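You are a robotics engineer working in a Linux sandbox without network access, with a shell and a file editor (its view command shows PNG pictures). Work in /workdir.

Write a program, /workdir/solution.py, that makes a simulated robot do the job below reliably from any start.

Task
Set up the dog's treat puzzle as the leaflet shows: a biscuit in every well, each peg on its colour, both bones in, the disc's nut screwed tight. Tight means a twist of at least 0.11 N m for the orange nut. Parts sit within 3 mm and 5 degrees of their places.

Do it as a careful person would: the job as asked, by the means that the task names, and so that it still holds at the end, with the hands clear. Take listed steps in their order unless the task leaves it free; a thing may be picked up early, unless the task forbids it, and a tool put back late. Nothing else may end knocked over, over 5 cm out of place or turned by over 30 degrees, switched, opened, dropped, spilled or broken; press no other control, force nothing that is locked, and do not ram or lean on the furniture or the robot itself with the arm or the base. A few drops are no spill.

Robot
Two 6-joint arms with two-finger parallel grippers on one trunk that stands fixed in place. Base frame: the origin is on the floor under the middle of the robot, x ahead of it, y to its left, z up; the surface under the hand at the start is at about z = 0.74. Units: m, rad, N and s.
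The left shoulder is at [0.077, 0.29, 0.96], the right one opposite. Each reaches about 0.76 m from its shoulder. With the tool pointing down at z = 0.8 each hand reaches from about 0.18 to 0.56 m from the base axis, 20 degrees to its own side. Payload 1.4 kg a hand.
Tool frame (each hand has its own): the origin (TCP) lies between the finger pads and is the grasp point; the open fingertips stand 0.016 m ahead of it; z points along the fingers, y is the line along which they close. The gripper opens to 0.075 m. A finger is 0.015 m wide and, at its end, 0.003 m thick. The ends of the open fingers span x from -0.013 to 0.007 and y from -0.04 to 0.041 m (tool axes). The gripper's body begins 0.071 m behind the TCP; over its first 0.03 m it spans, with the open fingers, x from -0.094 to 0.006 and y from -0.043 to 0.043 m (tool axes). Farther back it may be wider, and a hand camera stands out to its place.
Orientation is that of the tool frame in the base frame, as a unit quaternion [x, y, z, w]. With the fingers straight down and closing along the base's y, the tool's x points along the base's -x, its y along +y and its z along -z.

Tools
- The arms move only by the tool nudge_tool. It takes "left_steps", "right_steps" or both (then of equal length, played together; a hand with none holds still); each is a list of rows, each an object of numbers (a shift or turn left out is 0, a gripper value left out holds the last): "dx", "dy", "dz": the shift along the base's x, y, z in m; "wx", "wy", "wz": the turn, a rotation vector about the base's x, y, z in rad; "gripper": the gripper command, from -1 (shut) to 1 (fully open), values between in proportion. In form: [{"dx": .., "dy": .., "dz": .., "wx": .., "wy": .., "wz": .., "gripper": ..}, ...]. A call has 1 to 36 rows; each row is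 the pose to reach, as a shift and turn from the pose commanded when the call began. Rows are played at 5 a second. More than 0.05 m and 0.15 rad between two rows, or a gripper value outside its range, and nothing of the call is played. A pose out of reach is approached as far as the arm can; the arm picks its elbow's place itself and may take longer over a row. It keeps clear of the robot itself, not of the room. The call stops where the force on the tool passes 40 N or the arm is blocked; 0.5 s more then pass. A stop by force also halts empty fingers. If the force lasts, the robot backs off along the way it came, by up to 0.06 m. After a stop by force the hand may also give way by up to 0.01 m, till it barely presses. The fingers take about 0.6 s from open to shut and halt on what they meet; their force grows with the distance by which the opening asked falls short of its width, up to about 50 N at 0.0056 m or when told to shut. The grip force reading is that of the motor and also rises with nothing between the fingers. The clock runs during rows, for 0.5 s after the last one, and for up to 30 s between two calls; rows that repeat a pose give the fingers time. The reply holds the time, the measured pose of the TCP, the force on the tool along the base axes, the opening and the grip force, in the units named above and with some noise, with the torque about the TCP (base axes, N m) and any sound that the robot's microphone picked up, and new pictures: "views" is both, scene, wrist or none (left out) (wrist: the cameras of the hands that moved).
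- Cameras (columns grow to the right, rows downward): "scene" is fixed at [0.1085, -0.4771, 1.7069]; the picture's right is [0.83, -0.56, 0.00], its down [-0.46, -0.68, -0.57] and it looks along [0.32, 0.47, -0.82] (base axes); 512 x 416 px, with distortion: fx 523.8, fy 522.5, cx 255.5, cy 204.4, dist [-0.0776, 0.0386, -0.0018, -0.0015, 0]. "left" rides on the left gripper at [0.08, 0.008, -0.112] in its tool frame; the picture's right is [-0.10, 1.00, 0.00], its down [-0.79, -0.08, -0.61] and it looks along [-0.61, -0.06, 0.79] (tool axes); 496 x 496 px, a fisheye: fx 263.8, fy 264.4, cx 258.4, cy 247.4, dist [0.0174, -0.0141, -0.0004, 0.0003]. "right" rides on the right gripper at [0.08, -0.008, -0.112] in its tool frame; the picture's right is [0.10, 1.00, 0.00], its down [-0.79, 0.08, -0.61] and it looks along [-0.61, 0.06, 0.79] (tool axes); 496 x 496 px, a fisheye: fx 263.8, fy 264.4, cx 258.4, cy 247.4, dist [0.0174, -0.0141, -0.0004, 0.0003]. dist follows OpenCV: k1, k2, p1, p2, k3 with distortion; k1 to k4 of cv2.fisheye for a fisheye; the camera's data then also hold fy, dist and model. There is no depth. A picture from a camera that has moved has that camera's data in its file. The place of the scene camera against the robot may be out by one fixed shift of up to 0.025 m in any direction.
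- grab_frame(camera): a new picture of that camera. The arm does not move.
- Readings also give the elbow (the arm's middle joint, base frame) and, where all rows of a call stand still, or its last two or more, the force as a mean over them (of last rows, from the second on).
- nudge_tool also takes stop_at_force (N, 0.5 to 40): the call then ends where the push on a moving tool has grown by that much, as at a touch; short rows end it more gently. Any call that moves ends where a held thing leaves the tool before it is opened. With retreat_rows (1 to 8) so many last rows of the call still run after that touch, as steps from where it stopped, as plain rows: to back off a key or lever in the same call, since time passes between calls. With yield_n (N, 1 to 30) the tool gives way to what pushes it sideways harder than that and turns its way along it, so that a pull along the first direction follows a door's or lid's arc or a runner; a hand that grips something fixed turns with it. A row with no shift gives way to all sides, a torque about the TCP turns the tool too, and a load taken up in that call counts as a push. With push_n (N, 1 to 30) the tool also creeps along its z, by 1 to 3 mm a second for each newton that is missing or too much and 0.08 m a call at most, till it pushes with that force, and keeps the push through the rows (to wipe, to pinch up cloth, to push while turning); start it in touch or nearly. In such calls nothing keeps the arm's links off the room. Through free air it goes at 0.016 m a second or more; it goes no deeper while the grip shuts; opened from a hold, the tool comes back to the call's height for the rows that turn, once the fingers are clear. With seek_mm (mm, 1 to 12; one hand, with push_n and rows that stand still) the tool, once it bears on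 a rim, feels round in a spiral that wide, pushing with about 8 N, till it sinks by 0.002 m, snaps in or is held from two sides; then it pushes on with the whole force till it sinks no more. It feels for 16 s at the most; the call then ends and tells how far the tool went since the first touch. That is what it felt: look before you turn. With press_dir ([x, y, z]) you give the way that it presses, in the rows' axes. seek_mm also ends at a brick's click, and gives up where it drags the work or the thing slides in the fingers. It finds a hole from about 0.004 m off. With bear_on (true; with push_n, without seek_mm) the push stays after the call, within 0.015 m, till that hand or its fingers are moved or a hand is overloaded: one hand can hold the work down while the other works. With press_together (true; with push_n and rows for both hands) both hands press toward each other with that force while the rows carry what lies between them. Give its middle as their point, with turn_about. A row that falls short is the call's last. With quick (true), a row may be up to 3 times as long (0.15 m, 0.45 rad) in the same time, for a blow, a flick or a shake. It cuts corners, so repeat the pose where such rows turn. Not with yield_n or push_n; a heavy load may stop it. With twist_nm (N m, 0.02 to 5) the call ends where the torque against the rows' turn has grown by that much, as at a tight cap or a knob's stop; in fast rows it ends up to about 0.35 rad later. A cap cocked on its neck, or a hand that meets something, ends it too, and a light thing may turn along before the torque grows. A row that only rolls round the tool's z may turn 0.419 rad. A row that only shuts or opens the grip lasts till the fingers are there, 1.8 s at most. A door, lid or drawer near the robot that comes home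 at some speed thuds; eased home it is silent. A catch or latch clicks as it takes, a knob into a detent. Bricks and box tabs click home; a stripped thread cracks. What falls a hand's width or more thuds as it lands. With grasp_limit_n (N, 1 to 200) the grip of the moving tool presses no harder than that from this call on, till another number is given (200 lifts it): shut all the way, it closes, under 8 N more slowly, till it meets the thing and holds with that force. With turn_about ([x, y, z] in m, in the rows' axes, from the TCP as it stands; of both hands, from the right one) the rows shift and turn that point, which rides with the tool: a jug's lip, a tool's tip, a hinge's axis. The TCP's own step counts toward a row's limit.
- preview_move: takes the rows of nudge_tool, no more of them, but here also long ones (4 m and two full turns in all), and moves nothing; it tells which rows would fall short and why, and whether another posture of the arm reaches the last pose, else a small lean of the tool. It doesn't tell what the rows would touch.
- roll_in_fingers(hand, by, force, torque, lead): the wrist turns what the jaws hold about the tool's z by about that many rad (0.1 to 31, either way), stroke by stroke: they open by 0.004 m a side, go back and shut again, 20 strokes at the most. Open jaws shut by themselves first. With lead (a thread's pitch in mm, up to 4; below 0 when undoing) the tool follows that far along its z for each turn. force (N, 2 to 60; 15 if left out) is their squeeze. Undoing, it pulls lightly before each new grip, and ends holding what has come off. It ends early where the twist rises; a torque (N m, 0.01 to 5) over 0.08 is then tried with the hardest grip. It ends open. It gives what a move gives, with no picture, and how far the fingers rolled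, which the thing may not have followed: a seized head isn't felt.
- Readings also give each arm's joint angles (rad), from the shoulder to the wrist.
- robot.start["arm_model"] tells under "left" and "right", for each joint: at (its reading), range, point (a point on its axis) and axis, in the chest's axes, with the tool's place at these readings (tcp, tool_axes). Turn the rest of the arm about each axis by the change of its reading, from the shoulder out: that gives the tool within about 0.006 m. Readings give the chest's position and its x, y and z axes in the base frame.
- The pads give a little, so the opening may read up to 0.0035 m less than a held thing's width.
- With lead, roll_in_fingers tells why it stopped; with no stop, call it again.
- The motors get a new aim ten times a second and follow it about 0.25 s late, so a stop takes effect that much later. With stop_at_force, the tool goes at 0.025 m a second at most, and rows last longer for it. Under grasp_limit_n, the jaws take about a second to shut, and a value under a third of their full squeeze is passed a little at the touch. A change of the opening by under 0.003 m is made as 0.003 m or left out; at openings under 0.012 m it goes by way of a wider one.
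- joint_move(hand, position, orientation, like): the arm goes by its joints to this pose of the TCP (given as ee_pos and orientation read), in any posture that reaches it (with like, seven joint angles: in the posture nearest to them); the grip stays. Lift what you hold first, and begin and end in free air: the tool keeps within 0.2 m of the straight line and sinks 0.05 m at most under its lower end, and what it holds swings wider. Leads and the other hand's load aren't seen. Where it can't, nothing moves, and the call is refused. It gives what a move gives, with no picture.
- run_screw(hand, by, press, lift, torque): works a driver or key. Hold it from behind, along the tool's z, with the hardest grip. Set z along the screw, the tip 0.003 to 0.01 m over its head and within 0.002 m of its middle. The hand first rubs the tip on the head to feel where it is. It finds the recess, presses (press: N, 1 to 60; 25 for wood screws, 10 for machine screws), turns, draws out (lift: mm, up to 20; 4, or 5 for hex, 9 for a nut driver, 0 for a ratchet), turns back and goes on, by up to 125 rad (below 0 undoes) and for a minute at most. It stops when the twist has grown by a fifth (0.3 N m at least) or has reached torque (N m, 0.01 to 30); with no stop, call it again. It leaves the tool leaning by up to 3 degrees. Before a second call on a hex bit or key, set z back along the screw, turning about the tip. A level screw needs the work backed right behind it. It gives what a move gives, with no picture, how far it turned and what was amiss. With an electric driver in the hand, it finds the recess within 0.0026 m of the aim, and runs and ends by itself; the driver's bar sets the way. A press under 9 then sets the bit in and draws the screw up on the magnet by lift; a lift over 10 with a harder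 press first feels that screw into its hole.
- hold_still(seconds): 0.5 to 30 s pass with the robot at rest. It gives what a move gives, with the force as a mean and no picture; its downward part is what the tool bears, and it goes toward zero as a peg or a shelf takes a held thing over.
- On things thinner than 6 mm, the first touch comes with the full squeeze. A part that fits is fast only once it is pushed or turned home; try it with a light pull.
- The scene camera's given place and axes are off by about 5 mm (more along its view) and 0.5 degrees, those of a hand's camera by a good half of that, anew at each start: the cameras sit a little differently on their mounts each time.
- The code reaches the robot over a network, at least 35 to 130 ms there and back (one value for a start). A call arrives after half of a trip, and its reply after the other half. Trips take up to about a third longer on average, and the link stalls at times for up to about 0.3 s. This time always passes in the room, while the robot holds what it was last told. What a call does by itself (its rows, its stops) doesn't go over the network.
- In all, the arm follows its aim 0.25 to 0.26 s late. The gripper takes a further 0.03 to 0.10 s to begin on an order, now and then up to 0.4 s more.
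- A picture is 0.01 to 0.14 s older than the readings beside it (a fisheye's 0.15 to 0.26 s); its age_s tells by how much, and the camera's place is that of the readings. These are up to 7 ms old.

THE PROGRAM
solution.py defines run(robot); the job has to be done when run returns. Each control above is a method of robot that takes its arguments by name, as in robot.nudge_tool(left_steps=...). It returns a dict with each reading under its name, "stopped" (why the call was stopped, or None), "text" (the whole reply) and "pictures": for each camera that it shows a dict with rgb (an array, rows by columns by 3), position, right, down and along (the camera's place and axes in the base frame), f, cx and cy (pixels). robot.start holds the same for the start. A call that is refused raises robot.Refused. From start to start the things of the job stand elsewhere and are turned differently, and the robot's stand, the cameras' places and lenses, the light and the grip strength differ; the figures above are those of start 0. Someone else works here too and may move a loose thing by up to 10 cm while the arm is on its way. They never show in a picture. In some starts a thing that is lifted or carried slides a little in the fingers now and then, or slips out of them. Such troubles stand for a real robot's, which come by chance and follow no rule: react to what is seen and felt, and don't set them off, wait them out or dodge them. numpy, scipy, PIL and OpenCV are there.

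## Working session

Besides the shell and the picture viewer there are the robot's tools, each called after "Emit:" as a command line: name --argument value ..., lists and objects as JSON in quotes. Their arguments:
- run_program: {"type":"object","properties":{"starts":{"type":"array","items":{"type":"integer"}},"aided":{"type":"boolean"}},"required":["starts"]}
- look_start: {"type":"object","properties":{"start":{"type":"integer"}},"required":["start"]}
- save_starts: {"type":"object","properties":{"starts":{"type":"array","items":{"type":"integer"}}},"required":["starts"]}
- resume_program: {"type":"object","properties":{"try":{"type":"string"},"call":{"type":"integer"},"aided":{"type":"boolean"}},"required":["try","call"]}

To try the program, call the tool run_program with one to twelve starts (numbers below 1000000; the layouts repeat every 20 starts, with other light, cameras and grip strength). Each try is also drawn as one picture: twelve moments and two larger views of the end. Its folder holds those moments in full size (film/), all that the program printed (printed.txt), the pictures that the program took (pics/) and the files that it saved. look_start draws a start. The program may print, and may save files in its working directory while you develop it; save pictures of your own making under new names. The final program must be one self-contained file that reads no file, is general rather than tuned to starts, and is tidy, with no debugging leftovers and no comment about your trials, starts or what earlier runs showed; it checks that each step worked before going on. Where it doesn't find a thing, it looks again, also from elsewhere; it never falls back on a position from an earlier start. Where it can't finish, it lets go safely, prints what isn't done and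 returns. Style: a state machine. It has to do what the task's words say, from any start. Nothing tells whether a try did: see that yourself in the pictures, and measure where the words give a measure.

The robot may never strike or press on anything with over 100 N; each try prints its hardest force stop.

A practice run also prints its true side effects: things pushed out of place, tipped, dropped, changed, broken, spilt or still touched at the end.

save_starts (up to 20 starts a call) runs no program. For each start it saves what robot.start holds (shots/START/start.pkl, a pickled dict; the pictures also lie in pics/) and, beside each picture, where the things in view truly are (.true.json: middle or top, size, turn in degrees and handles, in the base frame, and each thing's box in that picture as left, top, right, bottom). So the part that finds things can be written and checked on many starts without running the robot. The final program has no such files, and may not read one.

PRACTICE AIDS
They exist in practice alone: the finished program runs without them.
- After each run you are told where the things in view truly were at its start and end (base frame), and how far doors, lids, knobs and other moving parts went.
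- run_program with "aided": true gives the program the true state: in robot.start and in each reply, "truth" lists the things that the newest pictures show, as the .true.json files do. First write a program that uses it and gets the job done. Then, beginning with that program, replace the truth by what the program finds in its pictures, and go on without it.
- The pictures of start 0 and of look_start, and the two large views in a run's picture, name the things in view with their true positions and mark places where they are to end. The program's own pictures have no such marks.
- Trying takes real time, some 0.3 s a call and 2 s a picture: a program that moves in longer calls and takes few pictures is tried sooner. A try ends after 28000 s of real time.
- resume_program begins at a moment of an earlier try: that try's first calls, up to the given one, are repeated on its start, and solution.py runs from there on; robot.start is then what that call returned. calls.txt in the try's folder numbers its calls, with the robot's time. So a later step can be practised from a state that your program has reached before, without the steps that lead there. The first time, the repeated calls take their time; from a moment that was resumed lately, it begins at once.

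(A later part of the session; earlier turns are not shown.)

Emit:
run_program --starts '[31,32,33,34,35,36,37,38,39,40,41,42]'

```text
start 31: the program ran to its end; ended at 1435 s after 861 calls; force stops 0; side effects: none; picture: runs/032_start31/film.png
truly, at the start (base frame, m): treat puzzle base middle [0.53, 0.085, 0.779], turned -90.0 degrees; dog biscuit middle [0.436, -0.209, 0.757], turned -163.0 degrees; dog biscuit middle [0.452, -0.263, 0.757], turned -123.0 degrees; dog biscuit middle [0.468, -0.316, 0.757], turned -83.0 degrees; dog biscuit middle [0.488, -0.197, 0.757], turned -43.0 degrees; dog biscuit middle [0.504, -0.251, 0.757], turned -3.0 degrees; dog biscuit middle [0.52, -0.304, 0.757], turned 37.0 degrees; dog biscuit middle [0.539, -0.185, 0.757], turned 77.0 degrees; dog biscuit middle [0.555, -0.238, 0.757], turned 117.0 degrees; dog biscuit middle [0.571, -0.292, 0.757], turned 157.0 degrees; red peg middle [0.458, 0.409, 0.769], turned -176.0 degrees; yellow peg middle [0.454, 0.474, 0.769], turned -176.0 degrees; blue peg middle [0.462, 0.343, 0.769], turned -176.0 degrees; bone lid middle [0.627, -0.148, 0.76], turned -73.0 degrees; bone lid middle [0.648, -0.22, 0.76], turned -73.0 degrees; green disc middle [0.608, 0.418, 0.761], turned -146.0 degrees
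truly, at the end (base frame, m): treat puzzle base middle [0.53, 0.085, 0.779], turned -90.0 degrees; red peg middle [0.461, 0.194, 0.792], turned 154.0 degrees; yellow peg middle [0.53, 0.194, 0.792], turned 147.0 degrees; blue peg middle [0.598, 0.194, 0.792], turned 167.0 degrees; bone lid middle [0.478, -0.025, 0.783], turned -90.0 degrees; bone lid middle [0.583, -0.024, 0.783], turned -90.0 degrees; green disc middle [0.529, 0.084, 0.79], turned -89.0 degrees; orange nut middle [0.53, 0.085, 0.814], turned -51.0 degrees; grey peg board middle [0.563, 0.415, 0.744], turned -86.0 degrees; grey biscuit board middle [0.563, -0.232, 0.744], turned -73.0 degrees

start 32: the program ran to its end; ended at 1512 s after 832 calls; force stops 0; side effects: none; picture: runs/032_start32/film.png
truly, at the start (base frame, m): treat puzzle base middle [0.53, 0.085, 0.779], turned -90.0 degrees; dog biscuit middle [0.434, -0.215, 0.757], turned -168.0 degrees; dog biscuit middle [0.445, -0.27, 0.757], turned -128.0 degrees; dog biscuit middle [0.457, -0.325, 0.757], turned -88.0 degrees; dog biscuit middle [0.486, -0.207, 0.757], turned -48.0 degrees; dog biscuit middle [0.498, -0.262, 0.757], turned -8.0 degrees; dog biscuit middle [0.509, -0.317, 0.757], turned 32.0 degrees; dog biscuit middle [0.539, -0.199, 0.757], turned 72.0 degrees; dog biscuit middle [0.55, -0.254, 0.757], turned 112.0 degrees; dog biscuit middle [0.562, -0.309, 0.757], turned 152.0 degrees; red peg middle [0.465, 0.394, 0.769], turned -168.0 degrees; yellow peg middle [0.45, 0.458, 0.769], turned -168.0 degrees; blue peg middle [0.479, 0.329, 0.769], turned -168.0 degrees; bone lid middle [0.628, -0.17, 0.76], turned -78.0 degrees; bone lid middle [0.644, -0.243, 0.76], turned -78.0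 degrees; green disc middle [0.611, 0.426, 0.761], turned -138.0 degrees
truly, at the end (base frame, m): treat puzzle base middle [0.53, 0.085, 0.779], turned -90.0 degrees; red peg middle [0.462, 0.195, 0.792], turned 166.0 degrees; yellow peg middle [0.53, 0.195, 0.792], turned 158.0 degrees; blue peg middle [0.598, 0.194, 0.792], turned 177.0 degrees; bone lid middle [0.582, -0.025, 0.783], turned -91.0 degrees; bone lid middle [0.477, -0.025, 0.783], turned -90.0 degrees; green disc middle [0.531, 0.085, 0.79], turned -91.0 degrees; orange nut middle [0.53, 0.085, 0.814], turned -34.0 degrees; grey peg board middle [0.567, 0.416, 0.744], turned -78.0 degrees; grey biscuit board middle [0.558, -0.248, 0.744], turned -78.0 degrees
Setback at a biscuit in every well: the biscuit is not where it was

start 33: the program ran to its end; ended at 1548 s after 874 calls; force stops 0; side effects: none; picture: runs/032_start33/film.png
truly, at the start (base frame, m): treat puzzle base middle [0.53, 0.085, 0.779], turned -90.0 degrees; dog biscuit middle [0.435, -0.208, 0.757], turned -170.0 degrees; dog biscuit middle [0.445, -0.263, 0.757], turned -130.0 degrees; dog biscuit middle [0.455, -0.318, 0.757], turned -90.0 degrees; dog biscuit middle [0.488, -0.201, 0.757], turned -50.0 degrees; dog biscuit middle [0.498, -0.256, 0.757], turned -10.0 degrees; dog biscuit middle [0.508, -0.311, 0.757], turned 30.0 degrees; dog biscuit middle [0.54, -0.195, 0.757], turned 70.0 degrees; dog biscuit middle [0.55, -0.25, 0.757], turned 110.0 degrees; dog biscuit middle [0.56, -0.305, 0.757], turned 150.0 degrees; red peg middle [0.462, 0.379, 0.769], turned -167.0 degrees; yellow peg middle [0.447, 0.443, 0.769], turned -167.0 degrees; blue peg middle [0.477, 0.314, 0.769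], turned -167.0 degrees; bone lid middle [0.631, -0.168, 0.76], turned -80.0 degrees; bone lid middle [0.644, -0.242, 0.76], turned -80.0 degrees; green disc middle [0.608, 0.413, 0.761], turned -137.0 degrees
truly, at the end (base frame, m): treat puzzle base middle [0.528, 0.086, 0.779], turned -90.0 degrees; red peg middle [0.461, 0.195, 0.792], turned 168.0 degrees; yellow peg middle [0.529, 0.195, 0.792], turned 160.0 degrees; blue peg middle [0.596, 0.196, 0.792], turned 180.0 degrees; bone lid middle [0.578, -0.024, 0.783], turned -90.0 degrees; bone lid middle [0.475, -0.025, 0.783], turned -90.0 degrees; green disc middle [0.528, 0.085, 0.79], turned -91.0 degrees; orange nut middle [0.528, 0.086, 0.814], turned -75.0 degrees; grey peg board middle [0.564, 0.403, 0.744], turned -77.0 degrees; grey biscuit board middle [0.558, -0.244, 0.744], turned -80.0 degrees
Setback at a biscuit in every well: the biscuit is not where it was

start 34: the program ran to its end; ended at 1362 s after 801 calls; force stops 0; side effects: none; picture: runs/032_start34/film.png
truly, at the start (base frame, m): treat puzzle base middle [0.53, 0.085, 0.779], turned -90.0 degrees; dog biscuit middle [0.44, -0.19, 0.757], turned -168.0 degrees; dog biscuit middle [0.452, -0.245, 0.757], turned -128.0 degrees; dog biscuit middle [0.463, -0.3, 0.757], turned -88.0 degrees; dog biscuit middle [0.493, -0.182, 0.757], turned -48.0 degrees; dog biscuit middle [0.504, -0.237, 0.757], turned -8.0 degrees; dog biscuit middle [0.516, -0.292, 0.757], turned 32.0 degrees; dog biscuit middle [0.545, -0.174, 0.757], turned 72.0 degrees; dog biscuit middle [0.557, -0.229, 0.757], turned 112.0 degrees; dog biscuit middle [0.568, -0.284, 0.757], turned 152.0 degrees; red peg middle [0.461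, 0.397, 0.769], turned -168.0 degrees; yellow peg middle [0.447, 0.461, 0.769], turned -168.0 degrees; blue peg middle [0.474, 0.332, 0.769], turned -168.0 degrees; bone lid middle [0.635, -0.145, 0.76], turned -78.0 degrees; bone lid middle [0.65, -0.219, 0.76], turned -78.0 degrees; green disc middle [0.607, 0.429, 0.761], turned -138.0 degrees
truly, at the end (base frame, m): treat puzzle base middle [0.53, 0.085, 0.779], turned -90.0 degrees; red peg middle [0.462, 0.196, 0.792], turned 164.0 degrees; yellow peg middle [0.531, 0.194, 0.792], turned 157.0 degrees; blue peg middle [0.598, 0.194, 0.792], turned 177.0 degrees; bone lid middle [0.582, -0.026, 0.783], turned -90.0 degrees; bone lid middle [0.478, -0.024, 0.783], turned -90.0 degrees; green disc middle [0.529, 0.085, 0.79], turned -90.0 degrees; orange nut middle [0.53, 0.085, 0.814], turned -62.0 degrees; grey peg board middle [0.563, 0.419, 0.744], turned -78.0 degrees; grey biscuit board middle [0.565, -0.223, 0.744], turned -78.0 degrees

start 35: the program ran to its end; ended at 1562 s after 877 calls; force stops 0; side effects: none; picture: runs/032_start35/film.png
truly, at the start (base frame, m): treat puzzle base middle [0.53, 0.085, 0.779], turned -90.0 degrees; dog biscuit middle [0.44, -0.203, 0.757], turned -166.0 degrees; dog biscuit middle [0.453, -0.257, 0.757], turned -126.0 degrees; dog biscuit middle [0.466, -0.312, 0.757], turned -86.0 degrees; dog biscuit middle [0.493, -0.193, 0.757], turned -46.0 degrees; dog biscuit middle [0.506, -0.248, 0.757], turned -6.0 degrees; dog biscuit middle [0.519, -0.302, 0.757], turned 34.0 degrees; dog biscuit middle [0.545, -0.184, 0.757], turned 74.0 degrees; dog biscuit middle [0.558, -0.238, 0.757], turned 114.0 degrees; dog biscuit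 middle [0.571, -0.293, 0.757], turned 154.0 degrees; red peg middle [0.463, 0.382, 0.769], turned -170.0 degrees; yellow peg middle [0.452, 0.448, 0.769], turned -170.0 degrees; blue peg middle [0.474, 0.317, 0.769], turned -170.0 degrees; bone lid middle [0.634, -0.152, 0.76], turned -76.0 degrees; bone lid middle [0.651, -0.225, 0.76], turned -76.0 degrees; green disc middle [0.611, 0.408, 0.761], turned -140.0 degrees
truly, at the end (base frame, m): treat puzzle base middle [0.53, 0.085, 0.779], turned -90.0 degrees; red peg middle [0.462, 0.195, 0.792], turned 164.0 degrees; yellow peg middle [0.53, 0.195, 0.792], turned 158.0 degrees; blue peg middle [0.598, 0.194, 0.792], turned 176.0 degrees; bone lid middle [0.582, -0.025, 0.783], turned -90.0 degrees; bone lid middle [0.477, -0.024, 0.783], turned -90.0 degrees; green disc middle [0.529, 0.085, 0.79], turned -89.0 degrees; orange nut middle [0.53, 0.085, 0.814], turned -34.0 degrees; grey peg board middle [0.566, 0.4, 0.744], turned -80.0 degrees; grey biscuit board middle [0.566, -0.232, 0.744], turned -76.0 degrees

start 36: the program ran to its end; ended at 1507 s after 890 calls; force stops 0; side effects: none; picture: runs/032_start36/film.png
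truly, at the start (base frame, m): treat puzzle base middle [0.53, 0.085, 0.779], turned -90.0 degrees; dog biscuit middle [0.44, -0.187, 0.757], turned -168.0 degrees; dog biscuit middle [0.452, -0.242, 0.757], turned -128.0 degrees; dog biscuit middle [0.464, -0.297, 0.757], turned -88.0 degrees; dog biscuit middle [0.493, -0.179, 0.757], turned -48.0 degrees; dog biscuit middle [0.504, -0.234, 0.757], turned -8.0 degrees; dog biscuit middle [0.516, -0.289, 0.757], turned 32.0 degrees; dog biscuit middle [0.545, -0.171, 0.757], turned 72.0 degrees; dog biscuit middle [0.557, -0.226, 0.757], turned 112.0 degrees; dog biscuit middle [0.569, -0.281, 0.757], turned 152.0 degrees; red peg middle [0.462, 0.368, 0.769], turned -168.0 degrees; yellow peg middle [0.449, 0.433, 0.769], turned -168.0 degrees; blue peg middle [0.476, 0.303, 0.769], turned -168.0 degrees; bone lid middle [0.635, -0.142, 0.76], turned -78.0 degrees; bone lid middle [0.651, -0.215, 0.76], turned -78.0 degrees; green disc middle [0.609, 0.399, 0.761], turned -138.0 degrees
truly, at the end (base frame, m): treat puzzle base middle [0.53, 0.085, 0.779], turned -90.0 degrees; red peg middle [0.462, 0.196, 0.792], turned 169.0 degrees; yellow peg middle [0.53, 0.194, 0.792], turned 160.0 degrees; blue peg middle [0.599, 0.194, 0.792], turned -180.0 degrees; bone lid middle [0.582, -0.025, 0.783], turned -90.0 degrees; bone lid middle [0.477, -0.024, 0.783], turned -90.0 degrees; green disc middle [0.53, 0.085, 0.79], turned -90.0 degrees; orange nut middle [0.53, 0.085, 0.814], turned -55.0 degrees; grey peg board middle [0.565, 0.39, 0.744], turned -78.0 degrees; grey biscuit board middle [0.565, -0.22, 0.744], turned -78.0 degrees
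Setback at each peg on its colour: stopped in row 5 (left hand): the held thing left the tool; the commanded pose is now the measured one
Setback at both bones in: the bone is not where it was

start 37: the program ran to its end; ended at 1382 s after 781 calls; force stops 0; side effects: none; picture: runs/032_start37/film.png
truly, at the start (base frame, m): treat puzzle base middle [0.53, 0.085, 0.779], turned -90.0 degrees; dog biscuit middle [0.439, -0.181, 0.757], turned -173.0 degrees; dog biscuit middle [0.445, -0.237, 0.757], turned -133.0 degrees; dog biscuit middle [0.452, -0.292, 0.757], turned -93.0 degrees; dog biscuit middle [0.492, -0.178, 0.757], turned -53.0 degrees; dog biscuit middle [0.498, -0.233, 0.757], turned -13.0 degrees; dog biscuit middle [0.505, -0.289, 0.757], turned 27.0 degrees; dog biscuit middle [0.544, -0.174, 0.757], turned 67.0 degrees; dog biscuit middle [0.551, -0.229, 0.757], turned 107.0 degrees; dog biscuit middle [0.558, -0.285, 0.757], turned 147.0 degrees; red peg middle [0.462, 0.368, 0.769], turned -168.0 degrees; yellow peg middle [0.449, 0.433, 0.769], turned -168.0 degrees; blue peg middle [0.476, 0.303, 0.769], turned -168.0 degrees; bone lid middle [0.636, -0.152, 0.76], turned -83.0 degrees; bone lid middle [0.646, -0.227, 0.76], turned -83.0 degrees; green disc middle [0.609, 0.399, 0.761], turned -138.0 degrees
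truly, at the end (base frame, m): treat puzzle base middle [0.53, 0.085, 0.779], turned -90.0 degrees; red peg middle [0.462, 0.195, 0.792], turned 168.0 degrees; yellow peg middle [0.529, 0.194, 0.792], turned 161.0 degrees; blue peg middle [0.599, 0.196, 0.792], turned -179.0 degrees; bone lid middle [0.583, -0.026, 0.783], turned -90.0 degrees; bone lid middle [0.477, -0.025, 0.783], turned -90.0 degrees; green disc middle [0.531, 0.084, 0.79], turned -91.0 degrees; orange nut middle [0.53, 0.085, 0.814], turned -60.0 degrees; grey peg board middle [0.565, 0.39, 0.744], turned -78.0 degrees; grey biscuit board middle [0.56, -0.224, 0.744], turned -83.0 degrees

start 38: the program ran to its end; ended at 1360 s after 796 calls; force stops 0; side effects: none; picture: runs/032_start38/film.png
truly, at the start (base frame, m): treat puzzle base middle [0.53, 0.085, 0.779], turned -90.0 degrees; dog biscuit middle [0.44, -0.187, 0.757], turned -168.0 degrees; dog biscuit middle [0.452, -0.242, 0.757], turned -128.0 degrees; dog biscuit middle [0.464, -0.297, 0.757], turned -88.0 degrees; dog biscuit middle [0.493, -0.179, 0.757], turned -48.0 degrees; dog biscuit middle [0.504, -0.234, 0.757], turned -8.0 degrees; dog biscuit middle [0.516, -0.289, 0.757], turned 32.0 degrees; dog biscuit middle [0.545, -0.171, 0.757], turned 72.0 degrees; dog biscuit middle [0.557, -0.226, 0.757], turned 112.0 degrees; dog biscuit middle [0.569, -0.281, 0.757], turned 152.0 degrees; red peg middle [0.462, 0.368, 0.769], turned -168.0 degrees; yellow peg middle [0.449, 0.433, 0.769], turned -168.0 degrees; blue peg middle [0.476, 0.303, 0.769], turned -168.0 degrees; bone lid middle [0.635, -0.142, 0.76], turned -78.0 degrees; bone lid middle [0.651, -0.215, 0.76], turned -78.0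 degrees; green disc middle [0.609, 0.399, 0.761], turned -138.0 degrees
truly, at the end (base frame, m): treat puzzle base middle [0.53, 0.085, 0.779], turned -90.0 degrees; red peg middle [0.462, 0.195, 0.792], turned 169.0 degrees; yellow peg middle [0.53, 0.195, 0.792], turned 161.0 degrees; blue peg middle [0.598, 0.195, 0.792], turned -179.0 degrees; bone lid middle [0.581, -0.025, 0.783], turned -90.0 degrees; bone lid middle [0.477, -0.025, 0.783], turned -90.0 degrees; green disc middle [0.53, 0.084, 0.79], turned -91.0 degrees; orange nut middle [0.53, 0.085, 0.814], turned -76.0 degrees; grey peg board middle [0.565, 0.39, 0.744], turned -78.0 degrees; grey biscuit board middle [0.565, -0.22, 0.744], turned -78.0 degrees

start 39: the program ran to its end; ended at 946 s after 652 calls; force stops 0; side effects: none; picture: runs/032_start39/film.png
truly, at the start (base frame, m): treat puzzle base middle [0.53, 0.085, 0.779], turned -90.0 degrees; dog biscuit middle [0.44, -0.187, 0.757], turned -168.0 degrees; dog biscuit middle [0.452, -0.242, 0.757], turned -128.0 degrees; dog biscuit middle [0.464, -0.297, 0.757], turned -88.0 degrees; dog biscuit middle [0.493, -0.179, 0.757], turned -48.0 degrees; dog biscuit middle [0.504, -0.234, 0.757], turned -8.0 degrees; dog biscuit middle [0.516, -0.289, 0.757], turned 32.0 degrees; dog biscuit middle [0.545, -0.171, 0.757], turned 72.0 degrees; dog biscuit middle [0.557, -0.226, 0.757], turned 112.0 degrees; dog biscuit middle [0.569, -0.281, 0.757], turned 152.0 degrees; red peg middle [0.462, 0.368, 0.769], turned -168.0 degrees; yellow peg middle [0.449, 0.433, 0.769], turned -168.0 degrees; blue peg middle [0.476, 0.303, 0.769], turned -168.0 degrees; bone lid middle [0.635, -0.142, 0.76], turned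 -78.0 degrees; bone lid middle [0.651, -0.215, 0.76], turned -78.0 degrees; green disc middle [0.609, 0.399, 0.761], turned -138.0 degrees
truly, at the end (base frame, m): treat puzzle base middle [0.46, 0.066, 0.779], turned -89.0 degrees; dog biscuit middle [0.39, 0.176, 0.758], turned -130.0 degrees; dog biscuit middle [0.341, -0.053, 0.749], turned -97.0 degrees; dog biscuit middle [0.464, -0.297, 0.757], turned -88.0 degrees; dog biscuit middle [0.458, 0.178, 0.758], turned -13.0 degrees; dog biscuit middle [0.504, -0.234, 0.757], turned -8.0 degrees; dog biscuit middle [0.516, -0.289, 0.757], turned 32.0 degrees; dog biscuit middle [0.545, -0.171, 0.757], turned 72.0 degrees; dog biscuit middle [0.557, -0.226, 0.757], turned 112.0 degrees; dog biscuit middle [0.569, -0.281, 0.757], turned 152.0 degrees; red peg middle [0.462, 0.368, 0.769], turned -168.0 degrees; yellow peg middle [0.449, 0.433, 0.769], turned -168.0 degrees; blue peg middle [0.476, 0.303, 0.769], turned -168.0 degrees; bone lid middle [0.635, -0.142, 0.76], turned -78.0 degrees; bone lid middle [0.651, -0.215, 0.76], turned -78.0 degrees; green disc middle [0.609, 0.399, 0.761], turned -138.0 degrees
Setback at a biscuit in every well: the fingers did not close on the biscuit
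Setback at a biscuit in every well: the fingers did not close on the biscuit
Setback at a biscuit in every well: the fingers did not close on the biscuit
Setback at a biscuit in every well: the fingers did not close on the biscuit
Setback at a biscuit in every well: the fingers did not close on the biscuit
Setback at a biscuit in every well: the fingers did not close on the biscuit
Setback at a biscuit in every well: the fingers did not close on the biscuit
Setback at a biscuit in every well: the fingers did not close on the biscuit
Setback at a biscuit in every well: the fingers did not close on the biscuit
Setback at a biscuit in every well: the fingers did not close on the biscuit
Setback at a biscuit in every well: the fingers did not close on the biscuit
Not done: a biscuit in every well; the disc on its stud; the disc's window toward the bones; the nut on the stud; the nut screwed tight; each peg on its colour; both bones in; the disc set straight; the last check

start 40: the program ran to its end; ended at 1384 s after 798 calls; force stops 0; side effects: none; picture: runs/032_start40/film.png
truly, at the start (base frame, m): treat puzzle base middle [0.53, 0.085, 0.779], turned -90.0 degrees; dog biscuit middle [0.437, -0.2, 0.757], turned -168.0 degrees; dog biscuit middle [0.449, -0.255, 0.757], turned -128.0 degrees; dog biscuit middle [0.46, -0.31, 0.757], turned -88.0 degrees; dog biscuit middle [0.49, -0.192, 0.757], turned -48.0 degrees; dog biscuit middle [0.501, -0.247, 0.757], turned -8.0 degrees; dog biscuit middle [0.513, -0.302, 0.757], turned 32.0 degrees; dog biscuit middle [0.542, -0.184, 0.757], turned 72.0 degrees; dog biscuit middle [0.554, -0.239, 0.757], turned 112.0 degrees; dog biscuit middle [0.565, -0.293, 0.757], turned 152.0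 degrees; red peg middle [0.462, 0.368, 0.769], turned -168.0 degrees; yellow peg middle [0.449, 0.433, 0.769], turned -168.0 degrees; blue peg middle [0.476, 0.303, 0.769], turned -168.0 degrees; bone lid middle [0.632, -0.154, 0.76], turned -78.0 degrees; bone lid middle [0.647, -0.228, 0.76], turned -78.0 degrees; green disc middle [0.609, 0.399, 0.761], turned -138.0 degrees
truly, at the end (base frame, m): treat puzzle base middle [0.53, 0.085, 0.779], turned -90.0 degrees; red peg middle [0.462, 0.195, 0.792], turned 168.0 degrees; yellow peg middle [0.53, 0.194, 0.792], turned 161.0 degrees; blue peg middle [0.598, 0.195, 0.792], turned -180.0 degrees; bone lid middle [0.583, -0.025, 0.783], turned -90.0 degrees; bone lid middle [0.479, -0.025, 0.783], turned -90.0 degrees; green disc middle [0.53, 0.084, 0.79], turned -91.0 degrees; orange nut middle [0.53, 0.085, 0.814], turned -75.0 degrees; grey peg board middle [0.565, 0.39, 0.744], turned -78.0 degrees; grey biscuit board middle [0.562, -0.233, 0.744], turned -78.0 degrees

start 41: the program ran to its end; ended at 1505 s after 925 calls; force stops 0; side effects: none; picture: runs/032_start41/film.png
truly, at the start (base frame, m): treat puzzle base middle [0.53, 0.085, 0.779], turned -90.0 degrees; dog biscuit middle [0.44, -0.223, 0.757], turned -164.0 degrees; dog biscuit middle [0.455, -0.276, 0.757], turned -124.0 degrees; dog biscuit middle [0.47, -0.33, 0.757], turned -84.0 degrees; dog biscuit middle [0.492, -0.211, 0.757], turned -44.0 degrees; dog biscuit middle [0.507, -0.265, 0.757], turned -4.0 degrees; dog biscuit middle [0.522, -0.319, 0.757], turned 36.0 degrees; dog biscuit middle [0.544, -0.2, 0.757], turned 76.0 degrees; dog biscuit middle [0.559, -0.254, 0.757], turned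 116.0 degrees; dog biscuit middle [0.574, -0.308, 0.757], turned 156.0 degrees; red peg middle [0.462, 0.368, 0.769], turned -168.0 degrees; yellow peg middle [0.449, 0.433, 0.769], turned -168.0 degrees; blue peg middle [0.476, 0.303, 0.769], turned -168.0 degrees; bone lid middle [0.632, -0.165, 0.76], turned -74.0 degrees; bone lid middle [0.652, -0.237, 0.76], turned -74.0 degrees; green disc middle [0.609, 0.399, 0.761], turned -138.0 degrees
truly, at the end (base frame, m): treat puzzle base middle [0.53, 0.085, 0.779], turned -90.0 degrees; red peg middle [0.462, 0.196, 0.792], turned 168.0 degrees; yellow peg middle [0.529, 0.195, 0.792], turned 161.0 degrees; blue peg middle [0.599, 0.194, 0.792], turned 180.0 degrees; bone lid middle [0.581, -0.025, 0.783], turned -91.0 degrees; bone lid middle [0.478, -0.024, 0.783], turned -90.0 degrees; green disc middle [0.53, 0.084, 0.79], turned -91.0 degrees; orange nut middle [0.53, 0.085, 0.814], turned -48.0 degrees; grey peg board middle [0.565, 0.39, 0.744], turned -78.0 degrees; grey biscuit board middle [0.567, -0.248, 0.744], turned -74.0 degrees

start 42: the program ran to its end; ended at 1394 s after 828 calls; force stops 0; side effects: none; picture: runs/032_start42/film.png
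truly, at the start (base frame, m): treat puzzle base middle [0.53, 0.085, 0.779], turned -90.0 degrees; dog biscuit middle [0.439, -0.2, 0.757], turned -166.0 degrees; dog biscuit middle [0.453, -0.254, 0.757], turned -126.0 degrees; dog biscuit middle [0.467, -0.309, 0.757], turned -86.0 degrees; dog biscuit middle [0.491, -0.19, 0.757], turned -46.0 degrees; dog biscuit middle [0.505, -0.244, 0.757], turned -6.0 degrees; dog biscuit middle [0.519, -0.298, 0.757], turned 34.0 degrees; dog biscuit middle [0.543, -0.18, 0.757], turned 74.0 degrees; dog biscuit middle [0.557, -0.234, 0.757], turned 114.0 degrees; dog biscuit middle [0.571, -0.288, 0.757], turned 154.0 degrees; red peg middle [0.462, 0.368, 0.769], turned -168.0 degrees; yellow peg middle [0.449, 0.433, 0.769], turned -168.0 degrees; blue peg middle [0.476, 0.303, 0.769], turned -168.0 degrees; bone lid middle [0.632, -0.147, 0.76], turned -76.0 degrees; bone lid middle [0.651, -0.219, 0.76], turned -76.0 degrees; green disc middle [0.609, 0.399, 0.761], turned -138.0 degrees
truly, at the end (base frame, m): treat puzzle base middle [0.53, 0.085, 0.779], turned -90.0 degrees; red peg middle [0.462, 0.194, 0.792], turned 168.0 degrees; yellow peg middle [0.529, 0.194, 0.792], turned 160.0 degrees; blue peg middle [0.599, 0.194, 0.792], turned -180.0 degrees; bone lid middle [0.582, -0.024, 0.783], turned -90.0 degrees; bone lid middle [0.479, -0.024, 0.783], turned -90.0 degrees; green disc middle [0.53, 0.084, 0.79], turned -91.0 degrees; orange nut middle [0.53, 0.085, 0.814], turned -53.0 degrees; grey peg board middle [0.565, 0.39, 0.744], turned -78.0 degrees; grey biscuit board middle [0.565, -0.228, 0.744], turned -76.0 degrees
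```

```bash
cd /workdir && md5sum solution.py bak/final_032.py && ls runs/032_start39 && cat runs/032_start39/printed.txt && wc -l src/*.py && wc -l runs/032_start39/calls.txt
```

```text
698ba2737142f090251728af7a6af4e4  solution.py
698ba2737142f090251728af7a6af4e4  bak/final_032.py
calls.txt
film
film.png
pics
printed.txt
solution.py
Setback at a biscuit in every well: the fingers did not close on the biscuit
Setback at a biscuit in every well: the fingers did not close on the biscuit
Setback at a biscuit in every well: the fingers did not close on the biscuit
Setback at a biscuit in every well: the fingers did not close on the biscuit
Setback at a biscuit in every well: the fingers did not close on the biscuit
Setback at a biscuit in every well: the fingers did not close on the biscuit
Setback at a biscuit in every well: the fingers did not close on the biscuit
Setback at a biscuit in every well: the fingers did not close on the biscuit
Setback at a biscuit in every well: the fingers did not close on the biscuit
Setback at a biscuit in every well: the fingers did not close on the biscuit
Setback at a biscuit in every well: the fingers did not close on the biscuit
Not done: a biscuit in every well; the disc on its stud; the disc's window toward the bones; the nut on the stud; the nut screwed tight; each peg on its colour; both bones in; the disc set straight; the last check
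  187 src/a_geometry.py
  220 src/b_vision.py
  153 src/c_shapes.py
  320 src/d_arms.py
  340 src/e_scene.py
  449 src/f_moves.py
  322 src/g_job.py
 1991 total
652 runs/032_start39/calls.txt
```

View /workdir/runs/032_start39/film.png

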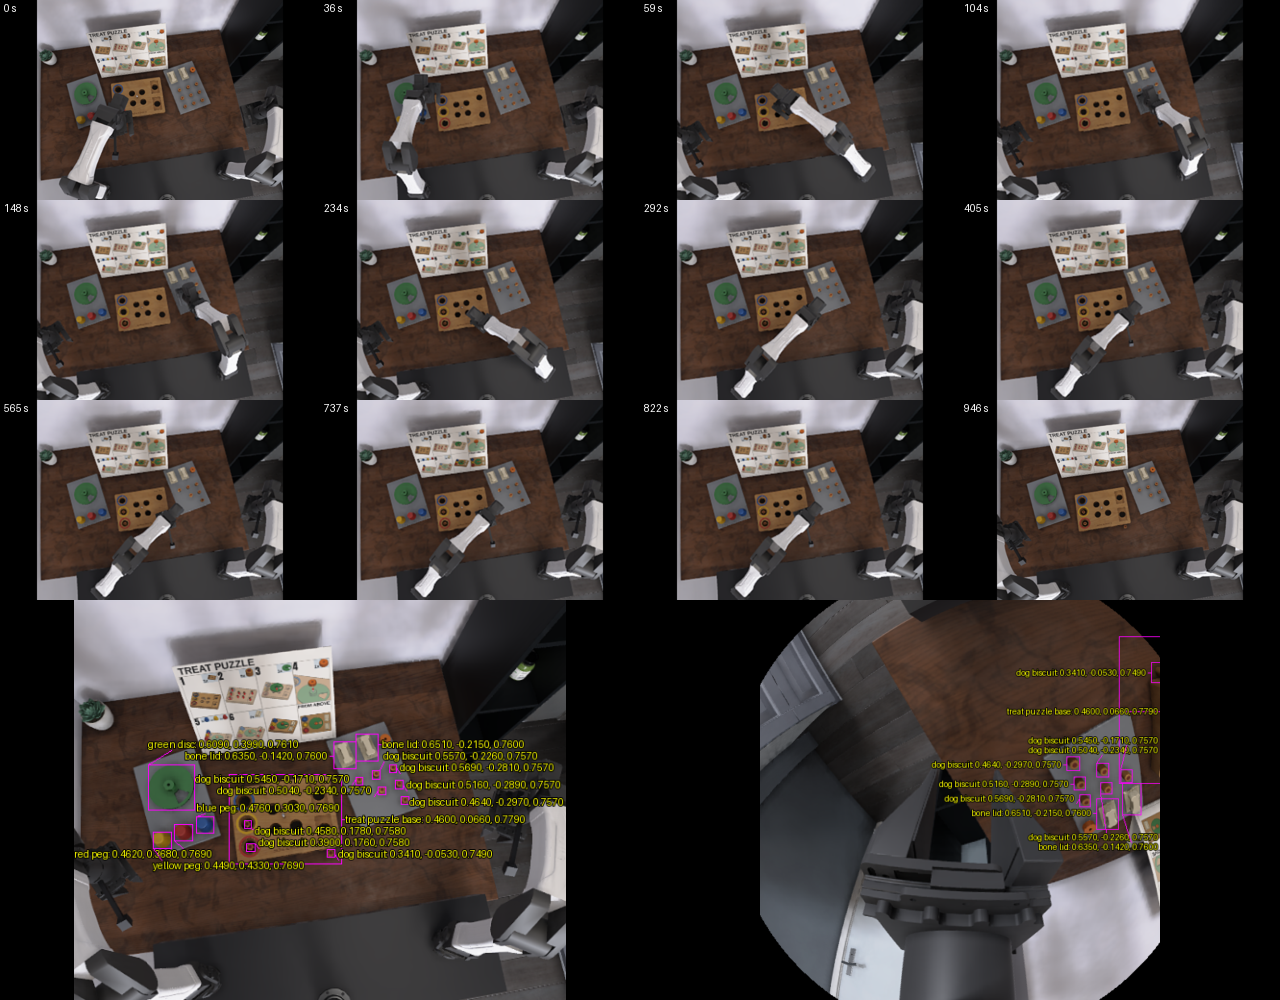

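```bash
cd /workdir && cat src/a_geometry.py src/b_vision.py
```

```text
"""Sets up the dog's treat puzzle in the leaflet's order: biscuits, disc, nut, pegs, bones.

The base and the parts are found by fitting their shapes to the hand cameras' pictures. Every sight of the base
also corrects a model of each arm's errors, so that the hands can be moved in true poses. The state machine that
does the job is the class Job at the end.
"""

import collections
import copy
import enum
import functools

import cv2
import numpy as np
from scipy.linalg import block_diag
from scipy.spatial import ConvexHull
from scipy.spatial.transform import Rotation

MM = 0.001
DEG = np.pi / 180
UP = np.array([0.0, 0.0, 1.0])


# ---------------------------------------------------------------- poses (4 x 4 matrices)

def pose(at=(0, 0, 0), axes=None):
    matrix = np.eye(4)
    matrix[:3, 3] = at
    if axes is not None:
        matrix[:3, :3] = axes
    return matrix


def rotation(vector):
    return Rotation.from_rotvec(vector).as_matrix()


def squared(axes):
    """The rotation nearest to three rounded axes, given as rows."""
    return Rotation.from_matrix(np.transpose(axes)).as_matrix()


def level(at, yaw=0.0):
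    return pose(at, rotation(yaw * UP))


def inverse(frame):
    return pose(-frame[:3, :3].T @ frame[:3, 3], frame[:3, :3].T)


def carried(frame, points):
    return np.asarray(points) @ frame[:3, :3].T + frame[:3, 3]


def moved(frame, step):
    """The frame shifted by step[:3] and turned about its origin by step[3:], in outer axes."""
    return pose(frame[:3, 3] + step[:3], rotation(step[3:]) @ frame[:3, :3])


def step_to(start, end):
    turn = Rotation.from_matrix(end[:3, :3] @ start[:3, :3].T).as_rotvec()
    return np.r_[end[:3, 3] - start[:3, 3], turn]


def rigid(axes, lever):
    """How a point at the lever's end shifts and turns with shifts along and turns about the axes."""
    return np.block([[axes, np.cross(axes.T, lever).T], [np.zeros((3, 3)), axes]])


def raised(frame, height):
    return pose(frame[:3, 3] + height * UP, frame[:3, :3])


def yaw_of(frame):
    return np.arctan2(frame[1, 0] - frame[0, 1], frame[0, 0] + frame[1, 1])


def lean_of(frame):
    return np.arccos(np.clip(frame[2, 2], -1, 1))


def wrapped(angle, period=2 * np.pi):
    return (angle + period / 2) % period - period / 2


def length(vectors):
    return np.linalg.norm(vectors, axis=-1)


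def unit(vectors):
    return vectors / (length(vectors)[..., None] + 1e-12)


def heading_of(tool):
    return np.arctan2(-tool[0, 1], tool[1, 1])


def tool_axes(heading, tilt):
    """Fingers that close level and lean from straight down by tilt toward the heading."""
    return rotation(heading * UP) @ rotation([0, -tilt, 0]) @ np.diag([-1.0, 1.0, -1.0])


# ---------------------------------------------------------------- shapes

def circle(middle, radius, count=36):
    angles = np.arange(count) * 2 * np.pi / count
    return np.add(middle, radius * np.stack([np.cos(angles), np.sin(angles), 0 * angles], -1))


def rectangle(middle, half_x, half_y):
    return np.add(middle, np.array([[1, -1, 0], [1, 1, 0], [-1, 1, 0], [-1, -1, 0]]) * [half_x, half_y, 0])


def dotted(starts, ends, spacing):
    """Evenly spaced points on the line segments, with the index of each one's segment."""
    spans = length(ends - starts)
    totals = np.cumsum(spans)
    marks = np.arange(spacing / 2, totals[-1], spacing)
    index = np.searchsorted(totals, marks)
    back = (totals[index] - marks) / spans[index]
    return ends[index] + back[:, None] * (starts - ends)[index], index


class Solid:
    """A convex body."""

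    def __init__(self, *point_sets):
        self.points = np.vstack(point_sets)
        hull = ConvexHull(self.points)
        self.planes, face = np.unique(hull.equations.round(7), axis=0, return_inverse=True)
        edges = [(*np.delete(hull.simplices[i], k), face[i], face[j])
                 for i, neighbours in enumerate(hull.neighbors) for k, j in enumerate(neighbours)
                 if face[i] < face[j]]
        self.edges = np.array(edges)

    def outline(self, eye, spacing):
        """Points of the silhouette seen from the eye, with its direction and outward normal there."""
        faces_eye = self.planes[:, :3] @ eye + self.planes[:, 3] > 0
        edges = self.edges[faces_eye[self.edges[:, 2]] != faces_eye[self.edges[:, 3]]]
        if not len(edges):
            return np.zeros((3, 0, 3))
        starts, ends = self.points[edges[:, 0]], self.points[edges[:, 1]]
        points, index = dotted(starts, ends, spacing)
        along = unit(ends - starts)[index]
        outward = unit(np.cross(along, points - eye))
        outward *= np.sign(np.sum(outward * (points - self.points.mean(0)), 1))[:, None]
        return np.array([points, along, outward])

    def entry(self, eye, points, grown=0.0):
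        """Where each ray from the eye enters the body, as a share of the way to its point."""
        gap = self.planes[:, :3] @ eye + self.planes[:, 3] - grown
        rate = (points - eye) @ self.planes[:, :3].T
        share = -gap / np.where(abs(rate) < 1e-12, 1e-12, rate)
        enters = np.where(rate < 0, share, 0).max(1)
        leaves = np.where(rate >= 0, share, np.inf).min(1)
        return np.where(enters < leaves, enters, np.inf)

    def gap(self, points):
        """About how far the points are outside the body; below zero inside."""
        return (points @ self.planes[:, :3].T + self.planes[:, 3]).max(1)


def lathed(*profile, middle=(0, 0)):
    """The convex body of revolution through the (radius, height) pairs, given in mm."""
    return Solid(*[circle((*middle, height), radius) * MM for radius, height in profile])


def extruded(outline, height):
    return Solid(outline * MM, (outline + height * UP) * MM)


class Mark:
    """A closed line on a level face, anticlockwise from above, across which the cue rises outward."""

    def __init__(self, corners, cue, facing=1, wall=0):
        self.starts = np.asarray(corners) * MM
        self.ends = np.roll(self.starts, -1, 0)
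        self.cue, self.facing, self.wall = cue, facing, wall * MM

    def outline(self, eye, spacing):
        if self.facing * unit(eye - self.starts.mean(0))[2] < 0.2:
            return np.zeros((3, 0, 3))
        points, index = dotted(self.starts, self.ends, spacing)
        along = unit(self.ends - self.starts)[index]
        outward = np.cross(along, UP)
        wall_shows = np.sum(outward * (eye - points), 1) < 0
        return np.array([points - np.outer(wall_shows, self.facing * self.wall * UP), along, outward])


# ---------------------------------------------------------------- colours

WOOD = np.array([152.0, 111.0, 67.0])

# Each surface's log(red / green) and log(green / blue), and how far they stray, with the camera balanced on the wood.
COLOURS = {"red": (1.08, 0.15, 0.28, 0.22), "yellow": (0.28, 1.3, 0.17, 0.55), "blue": (-0.43, -0.47, 0.25, 0.25),
           "green": (-0.46, 0.48, 0.25, 0.25), "orange": (0.64, 0.85, 0.17, 0.3), "crust": (0.38, 0.58, 0.15, 0.17),
           "marrow": (0.7, 0.22, 0.15, 0.18), "rust": (0.57, 0.4, 0.1, 0.15), "cream": (0.06, 0.15, 0.09, 0.09)}


def tint_of(rgb):
    return np.log((rgb[..., :2] + 6) / (rgb[..., 1:] + 6))


def unlike(rgb, *colours):
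    """How far pixels are from the nearest of these colours; 1 is the edge of what may still be it."""
    tint = tint_of(rgb)
    return np.min([length((tint - COLOURS[colour][:2]) / COLOURS[colour][2:]) for colour in colours], 0)


def brighter(rgb):
    return np.log(rgb.mean(-1) + 10)


def darker(rgb):
    return -brighter(rgb)


def leaving(colour):
    return lambda rgb: 0.3 * np.minimum(unlike(rgb, colour), 3)


def rises(values):
    return (values[:, 6:] + values[:, 5:-1] + values[:, 4:-2] - values[:, 2:-4] - values[:, 1:-5] - values[:, :-6]) / 3


def entering(colour):
    return lambda rgb: -leaving(colour)(rgb)


def less_red(rgb):
    return tint_of(rgb) @ [-1, 1]


# ---------------------------------------------------------------- pictures

class Picture:
    """A hand camera's picture, with the camera's pose and the fingers that block its view."""

    def __init__(self, data, camera, gains=1.0, fingers=()):
        self.rgb = (data["rgb"] * gains).astype(np.float32)
        self.focal = np.array([data["f"], data["fy"]])
        self.centre = np.array([data["cx"], data["cy"]])
        self.lens = np.r_[np.asarray(data["dist"])[::-1], 1]
        self.camera = camera
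        self.fingers = fingers

    def pixels(self, points):
        """Where points in the camera's frame appear."""
        radius = length(points[..., :2]) + 1e-12
        angle = np.arctan2(radius, points[..., 2])
        scale = angle * np.polyval(self.lens, angle ** 2) / radius
        return points[..., :2] * scale[..., None] * self.focal + self.centre

    def rays(self, pixels):
        """The pixels' directions in the robot's frame."""
        offset = (pixels - self.centre) / self.focal
        angle = bent = length(offset) + 1e-12
        for _ in range(4):
            angle = bent / np.polyval(self.lens, angle ** 2)
        rays = np.concatenate([offset * (np.sin(angle) / bent)[..., None], np.cos(angle)[..., None]], -1)
        return rays @ self.camera[:3, :3].T

    def on_plane(self, pixels, height):
        rays = self.rays(pixels)
        return self.camera[:3, 3] + rays * ((height - self.camera[2, 3]) / np.minimum(rays[..., 2:], -1e-3))

    def colours(self, pixels):
        grid = pixels.astype(np.float32).reshape(len(pixels), -1, 2)
        found = cv2.remap(self.rgb, grid[..., 0], grid[..., 1], cv2.INTER_LINEAR, borderMode=cv2.BORDER_REPLICATE)
        return found.reshape(*pixels.shape[:-1], 3)

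    def shows(self, points):
        """Which points in the camera's frame lie within the picture and clear of the hand."""
        pixels = self.pixels(points)
        clear = np.all((pixels > 5) & (pixels < np.array(self.rgb.shape[1::-1]) - 6), -1)
        clear &= length(pixels - self.centre) < 1.05 * self.focal[0]
        for frame, solid in self.fingers:
            clear &= solid.entry(frame[:3, 3], carried(frame, points), 1 * MM) > 1
        return clear

    def edges(self, pixels, normals, cue, reach, contrast):
        """How far along each normal the best edge lies, and how strong it is.

        An edge is a rise of the cue; with contrast, a change of brightness either way counts too.
        """
        offsets = np.arange(-reach - 3, reach + 3.1, 0.5)
        lines = pixels[:, None] + offsets[:, None] * normals[:, None]
        aside = 0.8 * normals[:, None, ::-1] * [1, -1]
        profile = sum(self.colours(lines + k * aside) for k in (-1, 0, 1)) / 3
        rise = rises(cue(profile))
        rise += contrast * abs(rises(brighter(profile)))
        rise, offsets = rise[:, 3:-3], offsets[6:-6]
        best = np.argmax(rise * (1 - 0.4 * (offsets / reach) ** 2), 1)
        rows = np.arange(len(pixels))
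        window = profile[rows[:, None], best[:, None] + np.arange(13)]
        change = unit(window[:, 9:12].mean(1) - window[:, 1:4].mean(1))
        slope = np.maximum(np.einsum("nsc,nc->ns", np.diff(window, axis=1), change), 0)
        places = np.arange(12) * 0.5 - 2.75
        shift = np.zeros(len(pixels))
        for _ in range(4):
            weight = slope * np.exp(-0.5 * ((places - shift[:, None]) / 1.2) ** 2)
            shift = weight @ places / (weight.sum(1) + 1e-9)
        return offsets[best] + shift, rise[rows, best]


class Shape:
    """A thing's convex pieces, colours and markings, in a frame at the middle of its foot.

    The period is the turn about z after which it looks the same; zero for a round thing.
    Contrast is for things whose colour may not stand out from the wood.
    """

    def __init__(self, solids, marks=(), name="", colours=(), period=0.0, contrast=0.0):
        self.solids, self.marks, self.name, self.colours = solids, marks, name, colours
        self.period, self.contrast = period, contrast
        self.points = np.vstack([solid.points for solid in solids])
        self.middle = (self.points.min(0) + self.points.max(0)) / 2
        self.height = self.points[:, 2].max()
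        self.radius = length(self.points[:, :2]).max()
        self.extent = length(self.points - self.middle).max()

    def gap(self, points):
        return min(solid.gap(points).min() for solid in self.solids)

    def gap_to(self, other, frame):
        """About how far off another shape is, whose pose is given in this one's frame."""
        apart = length(carried(frame, other.middle) - self.middle) - self.extent - other.extent
        if apart > 30 * MM:
            return apart
        return min(self.gap(carried(frame, other.points)), other.gap(carried(inverse(frame), self.points)))

    def lines(self, eye, spacing):
        """The lines that should show from the eye: points, directions and outward normals, and a cue."""
        for solid in self.solids:
            line = solid.outline(eye, spacing)
            free = np.ones(line.shape[1], bool)
            for other in self.solids:
                if other is not solid:
                    free &= np.isinf(other.entry(eye, line[0], -0.1 * MM))
            yield line[:, free], leaving(self.colours[0])
        for mark in self.marks:
            line = mark.outline(eye, spacing)
            free = np.ones(line.shape[1], bool)
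            for solid in self.solids[1:]:
                free &= solid.entry(eye, line[0], -0.3 * MM) > 1
            yield line[:, free], mark.cue


class Fit:
    """A shape matched to the edges of a picture, beginning at a guess.

    The spread says how far the guess may be off: shifts along and turns about the given axes.
    hidden(eye, points) tells which points in the robot's frame other things cover.
    """

    def __init__(self, picture, shape, guess, spread, reaches=(5, 3, 2), hidden=None, axes=np.eye(3)):
        self.picture, self.shape, self.hidden = picture, shape, hidden
        self.pose, self.swell = guess, 0.0
        self.share, self.count, self.information = 0.0, 0, np.zeros((6, 6))
        axes = block_diag(axes, axes, 1)
        stiffness = axes / np.r_[spread, 0.15] ** 2 @ axes.T
        for reach in reaches:
            points, normals, targets, strong = self.measure(reach)
            self.points = points
            if strong.sum() < 8:
                return
            weights = strong / (0.3 + 0.12 * reach) ** 2
            for _ in range(4):
                misses, slopes = self.misses(points, normals, targets)
                robust = weights / (1 + (misses / (0.22 * reach)) ** 2)
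                normal = slopes.T * robust @ slopes
                pull = slopes.T * robust @ misses + stiffness @ np.r_[step_to(guess, self.pose), self.swell]
                step = -np.linalg.solve(normal + stiffness, pull)
                self.pose, self.swell = moved(self.pose, step[:6]), self.swell + step[6]
        self.good = strong & (abs(misses) < 0.8)
        self.count = int(self.good.sum())
        self.share = self.count / len(points)
        self.information = normal[:6, :6] - np.outer(normal[6, :6], normal[6, :6]) / (normal + stiffness)[6, 6]

    def measure(self, reach):
        picture = self.picture
        to_camera = inverse(picture.camera) @ self.pose
        eye = inverse(to_camera)[:3, 3]
        found = [(np.zeros((0, 3)), np.zeros((0, 2)), np.zeros((0, 2)), np.zeros(0, bool))]
        for line, cue in self.shape.lines(eye, 2.5 * length(eye - self.shape.middle) / picture.focal[0]):
            visible = picture.shows(carried(to_camera, line[0]))
            if self.hidden is not None:
                visible &= ~self.hidden(picture.camera[:3, 3], carried(self.pose, line[0]))
            if visible.any():
                points, along, outward = line[:, visible]
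                pixels, ahead, aside = (picture.pixels(carried(to_camera, points + 0.1 * MM * way))
                                        for way in (0, along, outward))
                normals = unit((ahead - pixels)[:, ::-1] * [1, -1])
                normals *= np.sign(np.sum(normals * (aside - pixels), 1))[:, None]
                offsets, strengths = picture.edges(pixels, normals, cue, reach, self.shape.contrast * (reach <= 4))
                found.append((points, normals, pixels + offsets[:, None] * normals, strengths > 0.08))
        return map(np.concatenate, zip(*found))

    def misses(self, points, normals, targets):
        """Each edge's distance in pixels, and its change with the pose and the swell of all outlines."""
        placed = carried(self.pose, points)
        nudged = placed + 1e-6 * np.vstack([np.zeros(3), np.eye(3)])[:, None]
        pixels = self.picture.pixels(carried(inverse(self.picture.camera), nudged))
        misses = np.sum((pixels - targets) * normals, -1)
        by_shift = (misses[1:] - misses[0]).T / 1e-6
        by_turn = np.cross(placed - self.pose[:3, 3], by_shift)
        return misses[0] + self.swell, np.c_[by_shift, by_turn, np.ones(len(points))]
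```

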